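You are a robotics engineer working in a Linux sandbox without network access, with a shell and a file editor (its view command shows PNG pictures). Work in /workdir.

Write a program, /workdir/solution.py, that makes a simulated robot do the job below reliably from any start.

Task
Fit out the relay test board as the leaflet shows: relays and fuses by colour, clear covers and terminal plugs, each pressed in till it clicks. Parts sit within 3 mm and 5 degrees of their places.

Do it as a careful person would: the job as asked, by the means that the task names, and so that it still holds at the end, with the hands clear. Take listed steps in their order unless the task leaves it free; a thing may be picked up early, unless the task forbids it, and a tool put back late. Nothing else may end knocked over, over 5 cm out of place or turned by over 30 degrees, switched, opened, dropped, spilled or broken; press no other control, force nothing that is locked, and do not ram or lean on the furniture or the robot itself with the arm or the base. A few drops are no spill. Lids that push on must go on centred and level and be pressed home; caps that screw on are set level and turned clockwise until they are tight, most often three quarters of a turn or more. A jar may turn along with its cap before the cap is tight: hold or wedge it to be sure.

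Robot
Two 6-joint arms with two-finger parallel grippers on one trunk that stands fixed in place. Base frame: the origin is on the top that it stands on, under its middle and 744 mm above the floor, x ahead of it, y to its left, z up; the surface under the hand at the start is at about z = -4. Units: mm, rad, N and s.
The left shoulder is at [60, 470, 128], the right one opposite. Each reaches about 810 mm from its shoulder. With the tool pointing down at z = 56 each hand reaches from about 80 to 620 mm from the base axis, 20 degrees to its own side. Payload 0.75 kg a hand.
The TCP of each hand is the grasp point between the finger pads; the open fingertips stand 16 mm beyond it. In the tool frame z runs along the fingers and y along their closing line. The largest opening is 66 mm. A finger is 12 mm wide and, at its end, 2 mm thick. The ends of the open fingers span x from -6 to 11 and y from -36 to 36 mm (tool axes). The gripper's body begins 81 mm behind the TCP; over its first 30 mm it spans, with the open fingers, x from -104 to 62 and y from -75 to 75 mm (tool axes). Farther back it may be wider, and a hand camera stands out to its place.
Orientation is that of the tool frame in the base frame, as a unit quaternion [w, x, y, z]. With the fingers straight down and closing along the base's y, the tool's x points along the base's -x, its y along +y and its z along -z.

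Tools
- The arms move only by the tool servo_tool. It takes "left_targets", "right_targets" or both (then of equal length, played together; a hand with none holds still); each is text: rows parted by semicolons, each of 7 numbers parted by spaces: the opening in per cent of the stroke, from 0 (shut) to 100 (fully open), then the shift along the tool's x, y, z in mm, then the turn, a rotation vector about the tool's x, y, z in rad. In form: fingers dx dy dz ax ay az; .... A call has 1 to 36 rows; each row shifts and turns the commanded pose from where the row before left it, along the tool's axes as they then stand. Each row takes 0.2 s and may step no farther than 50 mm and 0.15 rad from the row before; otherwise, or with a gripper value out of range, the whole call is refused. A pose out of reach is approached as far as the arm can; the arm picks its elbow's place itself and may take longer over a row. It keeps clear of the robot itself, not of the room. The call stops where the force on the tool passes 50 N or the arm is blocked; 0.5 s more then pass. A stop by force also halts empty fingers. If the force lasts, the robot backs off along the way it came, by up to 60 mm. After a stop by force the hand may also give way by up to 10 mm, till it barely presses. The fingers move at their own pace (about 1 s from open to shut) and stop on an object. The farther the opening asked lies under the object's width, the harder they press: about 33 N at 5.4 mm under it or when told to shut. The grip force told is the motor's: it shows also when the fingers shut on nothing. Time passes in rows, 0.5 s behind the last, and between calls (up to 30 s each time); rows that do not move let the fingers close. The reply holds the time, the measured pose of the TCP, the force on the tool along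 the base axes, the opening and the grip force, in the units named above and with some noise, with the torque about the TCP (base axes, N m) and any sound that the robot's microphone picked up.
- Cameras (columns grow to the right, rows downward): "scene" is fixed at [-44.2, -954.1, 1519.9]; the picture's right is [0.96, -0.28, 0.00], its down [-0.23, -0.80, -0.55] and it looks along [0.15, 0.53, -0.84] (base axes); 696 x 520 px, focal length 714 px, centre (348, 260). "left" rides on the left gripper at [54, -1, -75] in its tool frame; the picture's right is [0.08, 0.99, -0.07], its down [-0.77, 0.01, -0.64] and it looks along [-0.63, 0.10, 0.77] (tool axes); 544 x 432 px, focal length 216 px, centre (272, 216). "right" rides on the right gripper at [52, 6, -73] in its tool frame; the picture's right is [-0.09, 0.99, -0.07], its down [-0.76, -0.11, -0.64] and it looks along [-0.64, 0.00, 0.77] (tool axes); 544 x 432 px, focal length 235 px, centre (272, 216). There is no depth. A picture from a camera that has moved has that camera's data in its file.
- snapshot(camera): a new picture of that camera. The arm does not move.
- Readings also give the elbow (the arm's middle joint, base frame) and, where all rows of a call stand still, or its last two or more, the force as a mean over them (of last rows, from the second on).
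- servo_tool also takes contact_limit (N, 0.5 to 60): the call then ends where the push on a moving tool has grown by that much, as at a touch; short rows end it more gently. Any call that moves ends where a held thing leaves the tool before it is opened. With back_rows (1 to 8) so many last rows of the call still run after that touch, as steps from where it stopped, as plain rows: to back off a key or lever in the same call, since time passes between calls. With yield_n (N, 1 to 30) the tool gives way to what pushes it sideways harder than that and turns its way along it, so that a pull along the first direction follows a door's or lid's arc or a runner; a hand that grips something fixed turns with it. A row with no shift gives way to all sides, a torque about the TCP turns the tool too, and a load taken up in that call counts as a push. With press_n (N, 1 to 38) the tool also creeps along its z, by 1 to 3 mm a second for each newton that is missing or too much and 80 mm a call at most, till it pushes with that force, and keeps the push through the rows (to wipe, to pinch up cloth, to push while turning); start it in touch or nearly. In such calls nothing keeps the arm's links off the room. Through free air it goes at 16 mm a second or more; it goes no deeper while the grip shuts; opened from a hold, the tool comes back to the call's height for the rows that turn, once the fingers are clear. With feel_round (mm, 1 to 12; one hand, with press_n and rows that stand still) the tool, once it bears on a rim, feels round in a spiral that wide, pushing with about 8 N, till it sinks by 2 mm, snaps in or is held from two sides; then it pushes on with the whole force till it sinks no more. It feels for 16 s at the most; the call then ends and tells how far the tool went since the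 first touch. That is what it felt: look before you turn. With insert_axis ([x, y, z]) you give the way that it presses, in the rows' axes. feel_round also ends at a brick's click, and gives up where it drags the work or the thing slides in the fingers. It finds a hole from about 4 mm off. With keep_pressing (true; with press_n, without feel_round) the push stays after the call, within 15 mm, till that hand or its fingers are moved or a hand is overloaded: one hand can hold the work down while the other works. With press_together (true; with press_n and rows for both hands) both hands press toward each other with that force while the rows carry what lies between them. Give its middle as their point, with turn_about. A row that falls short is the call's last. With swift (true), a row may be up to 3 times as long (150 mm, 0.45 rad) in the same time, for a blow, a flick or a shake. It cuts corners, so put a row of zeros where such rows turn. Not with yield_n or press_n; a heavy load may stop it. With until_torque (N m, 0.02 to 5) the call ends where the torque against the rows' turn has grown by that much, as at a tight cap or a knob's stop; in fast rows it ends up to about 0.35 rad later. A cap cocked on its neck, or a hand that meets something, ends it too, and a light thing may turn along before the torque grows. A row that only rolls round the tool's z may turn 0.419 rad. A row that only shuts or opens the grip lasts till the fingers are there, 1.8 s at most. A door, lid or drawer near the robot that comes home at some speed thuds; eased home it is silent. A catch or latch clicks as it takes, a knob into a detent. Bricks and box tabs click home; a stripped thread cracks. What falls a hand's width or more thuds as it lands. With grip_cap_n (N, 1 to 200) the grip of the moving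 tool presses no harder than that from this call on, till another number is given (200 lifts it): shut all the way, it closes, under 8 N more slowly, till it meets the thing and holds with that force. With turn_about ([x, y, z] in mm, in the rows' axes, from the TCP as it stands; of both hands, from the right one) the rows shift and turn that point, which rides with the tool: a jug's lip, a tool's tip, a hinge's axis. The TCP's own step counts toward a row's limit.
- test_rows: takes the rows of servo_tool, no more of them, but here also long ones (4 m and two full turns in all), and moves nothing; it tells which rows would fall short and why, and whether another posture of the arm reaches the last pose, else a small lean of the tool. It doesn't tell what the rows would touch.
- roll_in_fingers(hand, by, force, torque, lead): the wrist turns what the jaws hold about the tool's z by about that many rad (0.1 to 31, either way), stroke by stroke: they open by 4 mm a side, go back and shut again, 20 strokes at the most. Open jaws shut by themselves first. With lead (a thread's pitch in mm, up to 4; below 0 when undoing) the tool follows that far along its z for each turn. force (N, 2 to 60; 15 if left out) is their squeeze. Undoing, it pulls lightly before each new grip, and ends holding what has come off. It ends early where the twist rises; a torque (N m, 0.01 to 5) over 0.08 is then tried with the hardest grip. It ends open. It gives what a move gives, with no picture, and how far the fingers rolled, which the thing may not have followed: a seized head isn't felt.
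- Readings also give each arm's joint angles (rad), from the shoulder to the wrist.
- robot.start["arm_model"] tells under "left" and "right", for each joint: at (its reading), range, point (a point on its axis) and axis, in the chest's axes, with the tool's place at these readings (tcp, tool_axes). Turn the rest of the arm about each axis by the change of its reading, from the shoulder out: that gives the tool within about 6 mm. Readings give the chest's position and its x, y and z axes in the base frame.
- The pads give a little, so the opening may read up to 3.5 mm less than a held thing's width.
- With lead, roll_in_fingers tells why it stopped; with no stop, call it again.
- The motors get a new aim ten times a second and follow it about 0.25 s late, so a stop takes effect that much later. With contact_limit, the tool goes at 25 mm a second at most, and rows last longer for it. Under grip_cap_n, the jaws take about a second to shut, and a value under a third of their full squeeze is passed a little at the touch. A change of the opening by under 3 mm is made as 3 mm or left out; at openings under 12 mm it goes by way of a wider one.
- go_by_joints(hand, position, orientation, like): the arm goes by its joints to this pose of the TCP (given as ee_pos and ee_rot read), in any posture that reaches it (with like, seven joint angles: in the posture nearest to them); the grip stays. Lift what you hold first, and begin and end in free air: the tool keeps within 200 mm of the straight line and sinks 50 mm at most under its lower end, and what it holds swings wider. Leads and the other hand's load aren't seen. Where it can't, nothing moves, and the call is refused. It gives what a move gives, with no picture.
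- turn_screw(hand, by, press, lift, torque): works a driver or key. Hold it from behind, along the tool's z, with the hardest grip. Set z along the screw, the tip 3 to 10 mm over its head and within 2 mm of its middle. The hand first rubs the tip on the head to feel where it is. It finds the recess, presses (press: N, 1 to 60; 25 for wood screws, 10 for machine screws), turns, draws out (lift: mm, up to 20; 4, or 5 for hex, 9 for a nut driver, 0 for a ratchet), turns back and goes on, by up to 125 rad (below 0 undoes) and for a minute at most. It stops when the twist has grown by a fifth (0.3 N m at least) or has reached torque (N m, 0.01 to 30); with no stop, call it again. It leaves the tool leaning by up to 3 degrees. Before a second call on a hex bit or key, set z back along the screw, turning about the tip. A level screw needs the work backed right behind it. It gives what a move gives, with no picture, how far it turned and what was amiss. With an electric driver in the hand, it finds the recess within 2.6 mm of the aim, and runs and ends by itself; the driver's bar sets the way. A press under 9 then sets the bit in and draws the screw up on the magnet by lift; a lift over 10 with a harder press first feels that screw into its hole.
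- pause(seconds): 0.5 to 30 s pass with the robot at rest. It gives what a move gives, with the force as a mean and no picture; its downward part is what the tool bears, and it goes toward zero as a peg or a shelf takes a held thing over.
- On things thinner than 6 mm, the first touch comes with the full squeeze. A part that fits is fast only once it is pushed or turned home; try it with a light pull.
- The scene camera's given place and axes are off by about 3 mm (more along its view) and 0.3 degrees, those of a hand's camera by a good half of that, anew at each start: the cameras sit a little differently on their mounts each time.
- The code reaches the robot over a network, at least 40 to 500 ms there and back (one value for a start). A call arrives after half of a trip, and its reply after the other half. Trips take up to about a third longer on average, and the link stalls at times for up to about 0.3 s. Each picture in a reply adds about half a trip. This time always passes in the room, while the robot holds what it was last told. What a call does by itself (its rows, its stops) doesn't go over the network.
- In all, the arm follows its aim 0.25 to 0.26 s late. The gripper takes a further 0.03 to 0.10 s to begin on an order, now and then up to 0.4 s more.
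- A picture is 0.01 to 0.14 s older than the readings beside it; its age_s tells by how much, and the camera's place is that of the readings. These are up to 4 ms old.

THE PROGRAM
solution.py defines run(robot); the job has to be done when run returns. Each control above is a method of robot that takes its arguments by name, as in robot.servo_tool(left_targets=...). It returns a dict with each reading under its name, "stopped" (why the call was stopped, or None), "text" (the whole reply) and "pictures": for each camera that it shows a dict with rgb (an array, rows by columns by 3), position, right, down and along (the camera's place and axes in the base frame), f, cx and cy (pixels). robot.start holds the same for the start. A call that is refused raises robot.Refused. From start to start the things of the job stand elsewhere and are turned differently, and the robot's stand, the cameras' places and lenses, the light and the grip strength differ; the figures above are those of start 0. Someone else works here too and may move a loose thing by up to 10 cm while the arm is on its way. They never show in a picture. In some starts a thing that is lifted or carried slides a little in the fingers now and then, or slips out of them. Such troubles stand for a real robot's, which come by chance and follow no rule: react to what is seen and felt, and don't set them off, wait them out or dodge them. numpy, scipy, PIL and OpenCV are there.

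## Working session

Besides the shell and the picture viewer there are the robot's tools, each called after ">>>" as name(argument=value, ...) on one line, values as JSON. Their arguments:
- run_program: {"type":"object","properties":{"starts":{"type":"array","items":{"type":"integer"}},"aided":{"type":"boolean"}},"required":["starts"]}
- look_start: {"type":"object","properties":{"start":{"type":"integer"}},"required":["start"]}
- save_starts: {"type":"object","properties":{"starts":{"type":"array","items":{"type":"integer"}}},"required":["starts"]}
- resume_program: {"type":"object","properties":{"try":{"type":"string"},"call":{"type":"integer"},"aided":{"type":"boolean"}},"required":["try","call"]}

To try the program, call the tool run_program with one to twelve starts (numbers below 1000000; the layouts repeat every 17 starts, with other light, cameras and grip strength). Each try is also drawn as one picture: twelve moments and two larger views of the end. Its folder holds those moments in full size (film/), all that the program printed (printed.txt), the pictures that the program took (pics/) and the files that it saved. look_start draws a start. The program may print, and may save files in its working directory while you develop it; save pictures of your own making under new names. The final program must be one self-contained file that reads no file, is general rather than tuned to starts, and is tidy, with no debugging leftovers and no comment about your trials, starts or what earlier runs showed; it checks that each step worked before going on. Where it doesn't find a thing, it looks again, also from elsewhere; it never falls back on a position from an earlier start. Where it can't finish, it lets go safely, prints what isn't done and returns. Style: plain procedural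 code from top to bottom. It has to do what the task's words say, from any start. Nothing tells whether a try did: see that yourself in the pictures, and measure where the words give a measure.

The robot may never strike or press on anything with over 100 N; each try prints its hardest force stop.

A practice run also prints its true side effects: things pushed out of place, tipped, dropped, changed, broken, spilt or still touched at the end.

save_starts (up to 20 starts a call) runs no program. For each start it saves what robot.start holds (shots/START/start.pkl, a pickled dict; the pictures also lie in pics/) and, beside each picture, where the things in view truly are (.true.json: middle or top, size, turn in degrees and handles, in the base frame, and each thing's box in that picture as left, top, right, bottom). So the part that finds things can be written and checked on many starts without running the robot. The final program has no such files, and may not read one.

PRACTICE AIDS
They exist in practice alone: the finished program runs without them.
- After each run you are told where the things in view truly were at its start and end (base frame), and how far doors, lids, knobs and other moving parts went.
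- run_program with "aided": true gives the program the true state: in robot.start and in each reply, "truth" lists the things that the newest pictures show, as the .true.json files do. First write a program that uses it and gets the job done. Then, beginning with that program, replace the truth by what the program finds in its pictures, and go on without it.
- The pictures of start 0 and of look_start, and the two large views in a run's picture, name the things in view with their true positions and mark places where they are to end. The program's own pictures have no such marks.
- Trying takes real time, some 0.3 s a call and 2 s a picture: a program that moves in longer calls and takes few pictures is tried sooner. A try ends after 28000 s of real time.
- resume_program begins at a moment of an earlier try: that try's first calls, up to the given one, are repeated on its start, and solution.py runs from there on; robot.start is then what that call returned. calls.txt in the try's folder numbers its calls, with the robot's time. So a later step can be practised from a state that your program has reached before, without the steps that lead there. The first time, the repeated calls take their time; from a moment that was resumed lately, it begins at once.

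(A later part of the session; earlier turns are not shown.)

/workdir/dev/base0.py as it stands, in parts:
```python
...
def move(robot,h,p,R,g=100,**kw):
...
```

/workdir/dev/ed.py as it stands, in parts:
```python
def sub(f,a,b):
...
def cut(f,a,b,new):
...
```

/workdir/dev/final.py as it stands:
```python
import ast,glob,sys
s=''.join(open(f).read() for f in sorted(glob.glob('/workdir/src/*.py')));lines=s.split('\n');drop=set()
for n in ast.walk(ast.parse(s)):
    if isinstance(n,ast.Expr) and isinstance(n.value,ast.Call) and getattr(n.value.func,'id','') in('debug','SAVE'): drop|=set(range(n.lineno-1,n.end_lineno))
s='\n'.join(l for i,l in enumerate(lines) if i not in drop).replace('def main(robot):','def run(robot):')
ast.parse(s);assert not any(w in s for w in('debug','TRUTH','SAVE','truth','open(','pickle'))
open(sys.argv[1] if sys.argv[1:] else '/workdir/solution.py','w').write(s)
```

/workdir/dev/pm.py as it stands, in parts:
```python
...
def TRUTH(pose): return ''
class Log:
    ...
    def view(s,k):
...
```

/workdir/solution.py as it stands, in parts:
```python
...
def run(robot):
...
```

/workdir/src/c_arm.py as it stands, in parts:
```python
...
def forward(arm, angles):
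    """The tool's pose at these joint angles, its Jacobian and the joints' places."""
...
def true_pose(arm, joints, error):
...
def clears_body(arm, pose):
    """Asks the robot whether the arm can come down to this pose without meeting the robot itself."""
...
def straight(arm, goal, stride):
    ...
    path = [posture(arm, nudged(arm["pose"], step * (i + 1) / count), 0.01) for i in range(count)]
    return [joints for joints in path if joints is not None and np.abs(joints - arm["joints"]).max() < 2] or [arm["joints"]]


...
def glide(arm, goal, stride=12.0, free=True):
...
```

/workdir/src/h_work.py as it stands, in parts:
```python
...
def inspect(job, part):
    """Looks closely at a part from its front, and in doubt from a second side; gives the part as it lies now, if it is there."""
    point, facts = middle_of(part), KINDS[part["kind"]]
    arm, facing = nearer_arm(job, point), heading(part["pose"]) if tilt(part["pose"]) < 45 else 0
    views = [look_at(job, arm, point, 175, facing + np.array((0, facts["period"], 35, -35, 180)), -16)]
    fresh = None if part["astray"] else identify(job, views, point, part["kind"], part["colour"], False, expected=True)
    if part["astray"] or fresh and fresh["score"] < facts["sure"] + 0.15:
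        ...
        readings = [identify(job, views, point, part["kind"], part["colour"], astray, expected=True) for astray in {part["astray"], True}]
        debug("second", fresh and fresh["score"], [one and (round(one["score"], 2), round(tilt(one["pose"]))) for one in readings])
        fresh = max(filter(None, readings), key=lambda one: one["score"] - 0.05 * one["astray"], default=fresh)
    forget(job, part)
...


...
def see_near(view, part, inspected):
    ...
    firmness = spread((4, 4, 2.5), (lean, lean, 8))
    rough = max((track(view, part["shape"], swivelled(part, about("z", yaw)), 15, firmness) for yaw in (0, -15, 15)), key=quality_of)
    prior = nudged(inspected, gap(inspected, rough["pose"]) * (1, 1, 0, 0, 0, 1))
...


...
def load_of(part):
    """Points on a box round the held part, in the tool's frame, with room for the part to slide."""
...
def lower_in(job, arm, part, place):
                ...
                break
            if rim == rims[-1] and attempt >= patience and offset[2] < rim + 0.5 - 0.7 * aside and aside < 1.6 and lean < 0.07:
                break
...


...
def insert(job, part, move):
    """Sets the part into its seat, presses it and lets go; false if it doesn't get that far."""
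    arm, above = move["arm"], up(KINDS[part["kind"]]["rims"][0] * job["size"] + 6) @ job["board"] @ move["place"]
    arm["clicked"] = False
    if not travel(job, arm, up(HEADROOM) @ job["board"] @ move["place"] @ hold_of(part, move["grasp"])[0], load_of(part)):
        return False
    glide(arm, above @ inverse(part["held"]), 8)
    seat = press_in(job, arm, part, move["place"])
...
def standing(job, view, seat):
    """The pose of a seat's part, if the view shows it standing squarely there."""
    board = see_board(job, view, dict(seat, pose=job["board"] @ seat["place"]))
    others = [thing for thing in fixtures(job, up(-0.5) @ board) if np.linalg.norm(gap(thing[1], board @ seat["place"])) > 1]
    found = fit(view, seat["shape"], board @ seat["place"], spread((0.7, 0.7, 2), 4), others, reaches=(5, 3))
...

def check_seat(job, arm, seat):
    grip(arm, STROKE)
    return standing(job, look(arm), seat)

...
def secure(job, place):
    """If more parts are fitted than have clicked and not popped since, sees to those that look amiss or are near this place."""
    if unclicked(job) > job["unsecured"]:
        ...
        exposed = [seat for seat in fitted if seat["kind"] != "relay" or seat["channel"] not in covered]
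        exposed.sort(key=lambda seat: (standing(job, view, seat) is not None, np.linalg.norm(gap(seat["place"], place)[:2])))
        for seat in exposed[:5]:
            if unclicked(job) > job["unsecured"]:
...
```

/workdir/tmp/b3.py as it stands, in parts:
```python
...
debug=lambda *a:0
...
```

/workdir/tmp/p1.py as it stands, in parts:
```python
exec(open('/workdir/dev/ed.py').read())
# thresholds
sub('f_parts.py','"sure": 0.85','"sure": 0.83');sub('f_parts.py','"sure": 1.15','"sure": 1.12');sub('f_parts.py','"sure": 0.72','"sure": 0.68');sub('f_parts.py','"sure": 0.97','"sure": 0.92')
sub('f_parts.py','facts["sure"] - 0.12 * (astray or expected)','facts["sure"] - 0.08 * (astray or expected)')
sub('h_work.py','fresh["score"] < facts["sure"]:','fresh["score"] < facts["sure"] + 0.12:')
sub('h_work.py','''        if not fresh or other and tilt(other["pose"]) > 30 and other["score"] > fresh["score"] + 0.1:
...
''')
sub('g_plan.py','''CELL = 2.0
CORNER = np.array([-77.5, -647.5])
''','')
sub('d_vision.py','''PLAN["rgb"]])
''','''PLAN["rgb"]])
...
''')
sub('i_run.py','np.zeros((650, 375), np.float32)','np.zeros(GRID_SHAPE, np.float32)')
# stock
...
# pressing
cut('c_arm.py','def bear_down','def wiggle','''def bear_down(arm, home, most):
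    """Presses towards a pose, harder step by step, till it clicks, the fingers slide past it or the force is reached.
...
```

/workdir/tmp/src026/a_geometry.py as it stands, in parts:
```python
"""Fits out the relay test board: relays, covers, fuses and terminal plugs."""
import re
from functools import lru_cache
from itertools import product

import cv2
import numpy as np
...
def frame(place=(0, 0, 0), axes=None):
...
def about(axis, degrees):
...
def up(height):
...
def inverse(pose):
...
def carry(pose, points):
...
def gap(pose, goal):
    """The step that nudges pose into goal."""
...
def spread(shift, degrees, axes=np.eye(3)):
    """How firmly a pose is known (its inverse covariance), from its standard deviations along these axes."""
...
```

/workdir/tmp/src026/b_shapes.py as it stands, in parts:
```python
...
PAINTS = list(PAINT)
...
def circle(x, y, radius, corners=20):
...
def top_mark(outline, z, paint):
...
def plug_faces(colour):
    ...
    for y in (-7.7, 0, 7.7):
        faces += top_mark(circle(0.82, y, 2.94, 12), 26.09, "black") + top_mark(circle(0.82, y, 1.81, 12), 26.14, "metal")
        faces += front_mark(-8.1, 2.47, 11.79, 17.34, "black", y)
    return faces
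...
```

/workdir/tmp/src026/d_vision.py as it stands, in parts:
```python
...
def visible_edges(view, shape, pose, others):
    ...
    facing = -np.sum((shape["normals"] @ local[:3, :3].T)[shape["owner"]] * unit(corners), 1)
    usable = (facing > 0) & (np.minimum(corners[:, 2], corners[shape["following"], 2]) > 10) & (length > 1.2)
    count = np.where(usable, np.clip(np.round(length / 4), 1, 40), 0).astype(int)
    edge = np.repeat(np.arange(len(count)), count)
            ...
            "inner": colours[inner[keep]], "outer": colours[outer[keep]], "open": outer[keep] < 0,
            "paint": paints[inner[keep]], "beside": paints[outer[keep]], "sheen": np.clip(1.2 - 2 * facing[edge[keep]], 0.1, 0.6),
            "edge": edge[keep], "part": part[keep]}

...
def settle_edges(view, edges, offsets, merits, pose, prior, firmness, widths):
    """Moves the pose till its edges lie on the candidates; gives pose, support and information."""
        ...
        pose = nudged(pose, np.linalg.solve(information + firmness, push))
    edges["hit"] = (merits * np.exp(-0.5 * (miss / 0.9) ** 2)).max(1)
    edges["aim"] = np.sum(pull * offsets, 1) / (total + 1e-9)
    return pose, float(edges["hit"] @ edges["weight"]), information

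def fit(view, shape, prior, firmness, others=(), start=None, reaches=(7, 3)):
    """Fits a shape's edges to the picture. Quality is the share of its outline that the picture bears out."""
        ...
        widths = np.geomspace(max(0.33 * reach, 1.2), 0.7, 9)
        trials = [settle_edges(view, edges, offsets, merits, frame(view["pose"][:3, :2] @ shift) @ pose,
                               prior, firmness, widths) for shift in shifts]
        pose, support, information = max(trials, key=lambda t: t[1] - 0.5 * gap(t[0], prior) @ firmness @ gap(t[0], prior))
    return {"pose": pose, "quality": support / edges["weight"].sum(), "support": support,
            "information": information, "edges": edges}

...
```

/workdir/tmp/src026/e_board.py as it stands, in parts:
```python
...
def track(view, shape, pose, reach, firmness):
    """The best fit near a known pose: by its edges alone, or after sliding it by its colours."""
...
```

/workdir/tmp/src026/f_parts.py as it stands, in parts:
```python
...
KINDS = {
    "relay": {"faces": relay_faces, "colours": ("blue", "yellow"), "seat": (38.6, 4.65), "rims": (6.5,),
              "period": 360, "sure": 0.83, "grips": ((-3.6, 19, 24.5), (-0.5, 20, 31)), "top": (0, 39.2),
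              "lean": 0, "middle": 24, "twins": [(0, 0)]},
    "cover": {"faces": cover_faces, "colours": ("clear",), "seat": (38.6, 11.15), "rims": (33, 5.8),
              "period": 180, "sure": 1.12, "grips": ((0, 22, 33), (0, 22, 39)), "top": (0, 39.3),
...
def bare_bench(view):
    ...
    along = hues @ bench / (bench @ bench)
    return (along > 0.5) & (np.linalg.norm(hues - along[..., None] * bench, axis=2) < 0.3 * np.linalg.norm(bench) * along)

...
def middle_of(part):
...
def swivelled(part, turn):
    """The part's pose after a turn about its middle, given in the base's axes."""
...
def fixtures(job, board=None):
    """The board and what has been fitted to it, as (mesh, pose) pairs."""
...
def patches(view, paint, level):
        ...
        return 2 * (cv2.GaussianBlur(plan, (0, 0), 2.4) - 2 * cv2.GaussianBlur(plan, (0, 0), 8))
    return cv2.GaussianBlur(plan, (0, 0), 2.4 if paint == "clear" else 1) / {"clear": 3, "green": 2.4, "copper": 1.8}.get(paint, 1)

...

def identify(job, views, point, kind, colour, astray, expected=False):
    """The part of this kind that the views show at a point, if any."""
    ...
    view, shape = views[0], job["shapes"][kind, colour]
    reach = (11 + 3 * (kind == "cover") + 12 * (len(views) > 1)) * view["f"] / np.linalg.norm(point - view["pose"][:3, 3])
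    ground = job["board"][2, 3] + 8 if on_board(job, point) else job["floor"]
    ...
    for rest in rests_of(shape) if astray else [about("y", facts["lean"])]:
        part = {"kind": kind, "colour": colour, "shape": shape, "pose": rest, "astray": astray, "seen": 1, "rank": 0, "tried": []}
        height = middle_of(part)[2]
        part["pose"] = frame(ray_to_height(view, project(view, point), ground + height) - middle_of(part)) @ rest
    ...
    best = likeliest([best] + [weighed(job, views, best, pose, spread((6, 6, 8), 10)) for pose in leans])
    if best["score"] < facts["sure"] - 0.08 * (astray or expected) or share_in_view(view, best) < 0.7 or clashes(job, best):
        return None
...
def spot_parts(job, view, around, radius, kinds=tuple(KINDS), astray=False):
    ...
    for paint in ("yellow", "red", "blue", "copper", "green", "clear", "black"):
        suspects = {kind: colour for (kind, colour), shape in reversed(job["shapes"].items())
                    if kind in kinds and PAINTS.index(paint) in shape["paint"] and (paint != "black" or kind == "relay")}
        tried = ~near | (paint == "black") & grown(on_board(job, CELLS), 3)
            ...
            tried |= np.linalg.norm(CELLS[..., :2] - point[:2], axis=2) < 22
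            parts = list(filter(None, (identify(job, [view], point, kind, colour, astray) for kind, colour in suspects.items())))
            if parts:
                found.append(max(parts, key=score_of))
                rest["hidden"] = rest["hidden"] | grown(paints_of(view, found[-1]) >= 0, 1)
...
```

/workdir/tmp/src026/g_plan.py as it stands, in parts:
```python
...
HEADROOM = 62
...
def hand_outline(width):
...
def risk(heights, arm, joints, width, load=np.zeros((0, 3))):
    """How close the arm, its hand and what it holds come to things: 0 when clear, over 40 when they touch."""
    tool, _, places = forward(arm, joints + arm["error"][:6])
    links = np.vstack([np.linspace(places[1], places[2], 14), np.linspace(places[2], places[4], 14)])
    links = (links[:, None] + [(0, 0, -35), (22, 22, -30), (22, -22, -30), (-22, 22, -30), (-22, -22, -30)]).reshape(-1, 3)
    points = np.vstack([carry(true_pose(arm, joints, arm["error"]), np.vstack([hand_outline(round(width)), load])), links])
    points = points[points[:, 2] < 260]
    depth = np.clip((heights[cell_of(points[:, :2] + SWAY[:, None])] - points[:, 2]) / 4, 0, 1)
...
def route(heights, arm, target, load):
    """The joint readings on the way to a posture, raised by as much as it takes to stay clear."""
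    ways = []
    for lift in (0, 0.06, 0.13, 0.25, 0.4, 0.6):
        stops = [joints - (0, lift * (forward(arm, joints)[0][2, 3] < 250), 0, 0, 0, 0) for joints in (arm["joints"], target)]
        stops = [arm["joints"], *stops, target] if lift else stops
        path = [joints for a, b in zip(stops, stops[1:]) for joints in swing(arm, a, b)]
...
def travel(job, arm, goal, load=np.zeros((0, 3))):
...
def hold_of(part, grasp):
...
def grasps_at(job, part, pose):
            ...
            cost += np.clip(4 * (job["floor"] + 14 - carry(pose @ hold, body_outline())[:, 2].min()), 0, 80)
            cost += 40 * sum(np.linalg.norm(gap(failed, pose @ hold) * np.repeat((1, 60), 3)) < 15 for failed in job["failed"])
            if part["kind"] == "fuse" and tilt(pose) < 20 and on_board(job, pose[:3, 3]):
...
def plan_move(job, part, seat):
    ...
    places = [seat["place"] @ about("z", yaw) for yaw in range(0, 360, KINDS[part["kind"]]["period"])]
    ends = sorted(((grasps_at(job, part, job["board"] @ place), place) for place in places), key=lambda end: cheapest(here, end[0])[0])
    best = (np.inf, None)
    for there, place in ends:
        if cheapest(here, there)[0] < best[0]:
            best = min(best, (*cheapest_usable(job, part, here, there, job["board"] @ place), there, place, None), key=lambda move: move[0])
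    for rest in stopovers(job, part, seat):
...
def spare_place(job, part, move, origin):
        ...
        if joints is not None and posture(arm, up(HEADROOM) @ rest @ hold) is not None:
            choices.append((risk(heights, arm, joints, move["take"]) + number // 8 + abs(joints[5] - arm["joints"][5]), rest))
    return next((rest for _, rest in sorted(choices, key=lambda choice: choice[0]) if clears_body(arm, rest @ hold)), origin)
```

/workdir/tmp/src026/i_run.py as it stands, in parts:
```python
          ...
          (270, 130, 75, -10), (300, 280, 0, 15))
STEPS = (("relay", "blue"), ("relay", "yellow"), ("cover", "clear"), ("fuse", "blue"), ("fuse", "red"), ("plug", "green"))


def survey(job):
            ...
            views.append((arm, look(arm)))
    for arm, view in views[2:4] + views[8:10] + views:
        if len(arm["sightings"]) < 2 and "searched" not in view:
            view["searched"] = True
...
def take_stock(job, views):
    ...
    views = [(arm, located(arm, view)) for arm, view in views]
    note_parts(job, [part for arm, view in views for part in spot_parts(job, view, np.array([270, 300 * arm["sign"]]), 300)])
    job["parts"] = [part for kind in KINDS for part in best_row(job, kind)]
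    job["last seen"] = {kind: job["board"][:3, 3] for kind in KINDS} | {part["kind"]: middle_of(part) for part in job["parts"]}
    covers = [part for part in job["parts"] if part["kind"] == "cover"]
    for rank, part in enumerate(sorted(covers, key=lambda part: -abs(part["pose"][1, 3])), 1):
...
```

```bash
cd /workdir && cp -r src tmp/src026b && cat > tmp/e.py <<'E'
exec(open('dev/ed.py').read())
sub('a_geometry.py','''"""Fits out the relay test board: relays, covers, fuses and terminal plugs."""
''','''"""Fits out the relay test board: relays, covers, fuses and terminal plugs.

The hands' cameras survey the bench, and views of the board calibrate both arms. Each part is then
inspected, taken, guided into its seat by sight and pressed till it clicks. The job starts in run().
"""
''')
sub('b_shapes.py','''26.09, "black") + top_mark(circle(0.82, y, 1.81''','''26.09, "black")
        faces += top_mark(circle(0.82, y, 1.81''')
sub('c_arm.py','''    return [joints for joints in path if joints is not None and np.abs(joints - arm["joints"]).max() < 2] or [arm["joints"]]
''','''    path = [joints for joints in path if joints is not None and np.abs(joints - arm["joints"]).max() < 2]
    return path or [arm["joints"]]
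''')
sub('d_vision.py','''"beside": paints[outer[keep]], "sheen": np.clip(1.2 - 2 * facing[edge[keep]], 0.1, 0.6),
            "edge": edge[keep], "part": part[keep]}''','''"beside": paints[outer[keep]],
            "sheen": np.clip(1.2 - 2 * facing[edge[keep]], 0.1, 0.6)}''')
sub('d_vision.py','    usable = (facing','    showing = (facing');sub('d_vision.py','np.where(usable,','np.where(showing,')
sub('d_vision.py','''    edges["hit"] = (merits * np.exp(-0.5 * (miss / 0.9) ** 2)).max(1)
    edges["aim"] = np.sum(pull * offsets, 1) / (total + 1e-9)
    return pose, float(edges["hit"] @ edges["weight"]), information''','''    hits = (merits * np.exp(-0.5 * (miss / 0.9) ** 2)).max(1)
    return pose, float(hits @ edges["weight"]), information''')
sub('d_vision.py','''        pose, support, information = max(trials, key=lambda t: t[1] - 0.5 * gap(t[0], prior) @ firmness @ gap(t[0], prior))
    return {"pose": pose, "quality": support / edges["weight"].sum(), "support": support,
            "information": information, "edges": edges}''','''        strains = [gap(moved, prior) @ firmness @ gap(moved, prior) / 2 - support for moved, support, _ in settled]
        pose, support, information = settled[np.argmin(strains)]
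    return {"pose": pose, "quality": support / edges["weight"].sum(), "support": support, "information": information}''')
sub('d_vision.py','''        trials = [settle_edges(view, edges, offsets, merits, frame(view["pose"][:3, :2] @ shift) @ pose,
                               prior,''','''        settled = [settle_edges(view, edges, offsets, merits, frame(view["pose"][:3, :2] @ shift) @ pose,
                                prior,''')
sub('f_parts.py','''    return (along > 0.5) & (np.linalg.norm(hues - along[..., None] * bench, axis=2) < 0.3 * np.linalg.norm(bench) * along)''','''    aside = np.linalg.norm(hues - along[..., None] * bench, axis=2)
    return (along > 0.5) & (aside < 0.3 * np.linalg.norm(bench) * along)''')
sub('f_parts.py','''    return cv2.GaussianBlur(plan, (0, 0), 2.4 if paint == "clear" else 1) / {"clear": 3, "green": 2.4, "copper": 1.8}.get(paint, 1)''','''    usual = {"clear": 3, "green": 2.4, "copper": 1.8}.get(paint, 1)
    return cv2.GaussianBlur(plan, (0, 0), 2.4 if paint == "clear" else 1) / usual''')
sub('f_parts.py','''    reach = (11 + 3 * (kind == "cover") + 12 * (len(views) > 1)) * view["f"] / np.linalg.norm(point - view["pose"][:3, 3])''','''    pixel = np.linalg.norm(point - view["pose"][:3, 3]) / view["f"]
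    reach = (11 + 3 * (kind == "cover") + 12 * (len(views) > 1)) / pixel''')
sub('f_parts.py','''"pose": rest, "astray": astray, "seen": 1, "rank": 0, "tried": []}''','''"pose": rest, "astray": astray,
                "seen": 1, "rank": 0, "tried": []}''')
sub('f_parts.py','''    if best["score"] < facts["sure"] - 0.08 * (astray or expected) or share_in_view''','''    enough = facts["sure"] - 0.08 * (astray or expected)
    if best["score"] < enough or share_in_view''')
sub('f_parts.py','''        suspects = {kind: colour for (kind, colour), shape in reversed(job["shapes"].items())
                    if kind in kinds and PAINTS''','''        suspects = {kind: colour for (kind, colour), shape in reversed(job["shapes"].items()) if kind in kinds
                    and PAINTS''')
sub('f_parts.py','''            parts = list(filter(None, (identify(job, [view], point, kind, colour, astray) for kind, colour in suspects.items())))
            if parts:
                found.append(max(parts, key=score_of))''','''            parts = [identify(job, [view], point, kind, colour, astray) for kind, colour in suspects.items()]
            if any(parts):
                found.append(max(filter(None, parts), key=score_of))''')
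sub('g_plan.py','''    tool, _, places = forward(arm, joints + arm["error"][:6])
''','''    places = forward(arm, joints + arm["error"][:6])[2]
''')
cut('g_plan.py','    links = (links[:, None]','    points = points[points','''    undersides = links[:, None] + [(0, 0, -35), (22, 22, -30), (22, -22, -30), (-22, 22, -30), (-22, -22, -30)]
    hand = carry(true_pose(arm, joints, arm["error"]), np.vstack([hand_outline(round(width)), load]))
    points = np.vstack([hand, undersides.reshape(-1, 3)])
''')
sub('g_plan.py','''    ways = []
    for lift in (0, 0.06, 0.13, 0.25, 0.4, 0.6):
        stops = [joints - (0, lift * (forward(arm, joints)[0][2, 3] < 250), 0, 0, 0, 0) for joints in (arm["joints"], target)]
        stops = [arm["joints"], *stops, target] if lift else stops''','''    ways, ends = [], [arm["joints"], target]
    for lift in (0, 0.06, 0.13, 0.25, 0.4, 0.6):
        raised = [joints - (0, lift * (forward(arm, joints)[0][2, 3] < 250), 0, 0, 0, 0) for joints in ends]
        stops = [arm["joints"], *raised, target] if lift else ends''')
sub('g_plan.py','''            cost += 40 * sum(np.linalg.norm(gap(failed, pose @ hold) * np.repeat((1, 60), 3)) < 15 for failed in job["failed"])''','''            for failed in job["failed"]:
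                cost += 40 * (np.linalg.norm(gap(failed, pose @ hold) * np.repeat((1, 60), 3)) < 15)''')
sub('g_plan.py','''    ends = sorted(((grasps_at(job, part, job["board"] @ place), place) for place in places), key=lambda end: cheapest(here, end[0])[0])
''','''    ends = [(grasps_at(job, part, job["board"] @ place), place) for place in places]
    ends.sort(key=lambda end: cheapest(here, end[0])[0])
''')
sub('g_plan.py','''            best = min(best, (*cheapest_usable(job, part, here, there, job["board"] @ place), there, place, None), key=lambda move: move[0])''','''            cost, key = cheapest_usable(job, part, here, there, job["board"] @ place)
            best = min(best, (cost, key, there, place, None), key=lambda move: move[0])''')
sub('g_plan.py','''            choices.append((risk(heights, arm, joints, move["take"]) + number // 8 + abs(joints[5] - arm["joints"][5]), rest))
    return next((rest for _, rest in sorted(choices, key=lambda choice: choice[0]) if clears_body(arm, rest @ hold)), origin)''','''            cost = risk(heights, arm, joints, move["take"]) + number // 8 + abs(joints[5] - arm["joints"][5])
            choices.append((cost, rest))
    choices.sort(key=lambda choice: choice[0])
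    return next((rest for _, rest in choices if clears_body(arm, rest @ hold)), origin)''')
sub('h_work.py','''    """Looks closely at a part from its front, and in doubt from a second side; gives the part as it lies now, if it is there."""
    point, facts = middle_of(part), KINDS[part["kind"]]''','''    """Looks closely at a part from its front, in doubt from a second side too; gives it as it lies now, or None."""
    point, kind, colour, facts = middle_of(part), part["kind"], part["colour"], KINDS[part["kind"]]''')
sub('h_work.py','point, part["kind"], part["colour"], ','point, kind, colour, ')
sub('h_work.py','''        readings = [identify(job, views, point, kind, colour, astray, expected=True) for astray in {part["astray"], True}]''','''        found = [identify(job, views, point, kind, colour, astray, expected=True) for astray in {part["astray"], True}]''')
sub('h_work.py','for one in readings]','for one in found]');sub('h_work.py','filter(None, readings)','filter(None, found)')
sub('h_work.py','''    rough = max((track(view, part["shape"], swivelled(part, about("z", yaw)), 15, firmness) for yaw in (0, -15, 15)), key=quality_of)''','''    guesses = [swivelled(part, about("z", yaw)) for yaw in (0, -15, 15)]
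    rough = max((track(view, part["shape"], guess, 15, firmness) for guess in guesses), key=quality_of)''')
sub('h_work.py','''            if rim == rims[-1] and attempt >= patience and offset[2] < rim + 0.5 - 0.7 * aside and aside < 1.6 and lean < 0.07:''','''            entering = offset[2] < rim + 0.5 - 0.7 * aside and aside < 1.6 and lean < 0.07
            if entering and rim == rims[-1] and attempt >= patience:''')
sub('h_work.py','''    arm, above = move["arm"], up(KINDS[part["kind"]]["rims"][0] * job["size"] + 6) @ job["board"] @ move["place"]
    arm["clicked"] = False
    if not travel(job, arm, up(HEADROOM) @ job["board"] @ move["place"] @ hold_of(part, move["grasp"])[0], load_of(part)):
        return False
    glide(arm, above @ inverse(part["held"]), 8)''','''    arm, seat = move["arm"], job["board"] @ move["place"]
    arm["clicked"] = False
    if not travel(job, arm, up(HEADROOM) @ seat @ hold_of(part, move["grasp"])[0], load_of(part)):
        return False
    glide(arm, up(KINDS[part["kind"]]["rims"][0] * job["size"] + 6) @ seat @ inverse(part["held"]), 8)''')
cut('h_work.py','    others = [thing for thing in fixtures(job, up(-0.5)','\n\ndef check_seat','''    home = board @ seat["place"]
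    others = [thing for thing in fixtures(job, up(-0.5) @ board) if np.linalg.norm(gap(thing[1], home)) > 1]
    found = fit(view, seat["shape"], home, spread((0.7, 0.7, 2), 4), others, reaches=(5, 3))
    offset = gap(home, found["pose"])
    debug("check", found["quality"], offset * (1, 1, 1, 57, 57, 57), TRUTH(found["pose"]))
    return home if found["quality"] > 0.26 and np.linalg.norm(offset[3:]) < 0.1 else None
''')
sub('h_work.py','''"""If more parts are fitted than have clicked and not popped since, sees to those that look amiss or are near this place."""''','''"""If a fitted part has popped loose, sees to those that look amiss or are near this place."""''')
sub('h_work.py','''(standing(job, view, seat) is not None, np.linalg''','''(standing(job, view, seat) is not None,
                                       np.linalg''')
sub('i_run.py','("cover", "clear"), ("fuse", "blue")','("cover", "clear"),\n         ("fuse", "blue")')
sub('i_run.py','''for arm, view in views for part in spot_parts''','''for arm, view in views
                     for part in spot_parts''')
sub('i_run.py','''for kind in KINDS} | {part["kind"]: middle_of(part) for part in job["parts"]}''','''for kind in KINDS}
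    job["last seen"].update({part["kind"]: middle_of(part) for part in job["parts"]})''')
E
python tmp/e.py && python dev/final.py && python dev/names2.py; python dev/names.py | grep -v '^unused [a-z_]* in'; python tmp/b3.py 026_start61 026_start56 2>&1 | tail -5 | cut -c1-300
```

```text
globals ['run'] []
keys {'finger', 'green', 'blue', 'searched', 'laminate', 'red', 'cream', 'iron', 'yellow', 'slot', 'fuse', 'black', 'cover', 'copper', 'clear', 'metal', 'parked', 'relay', 'plug'}
unused globals {'run'}
026_start61 16 83s []
026_start56 16 47s ['yaw plug -179']
```

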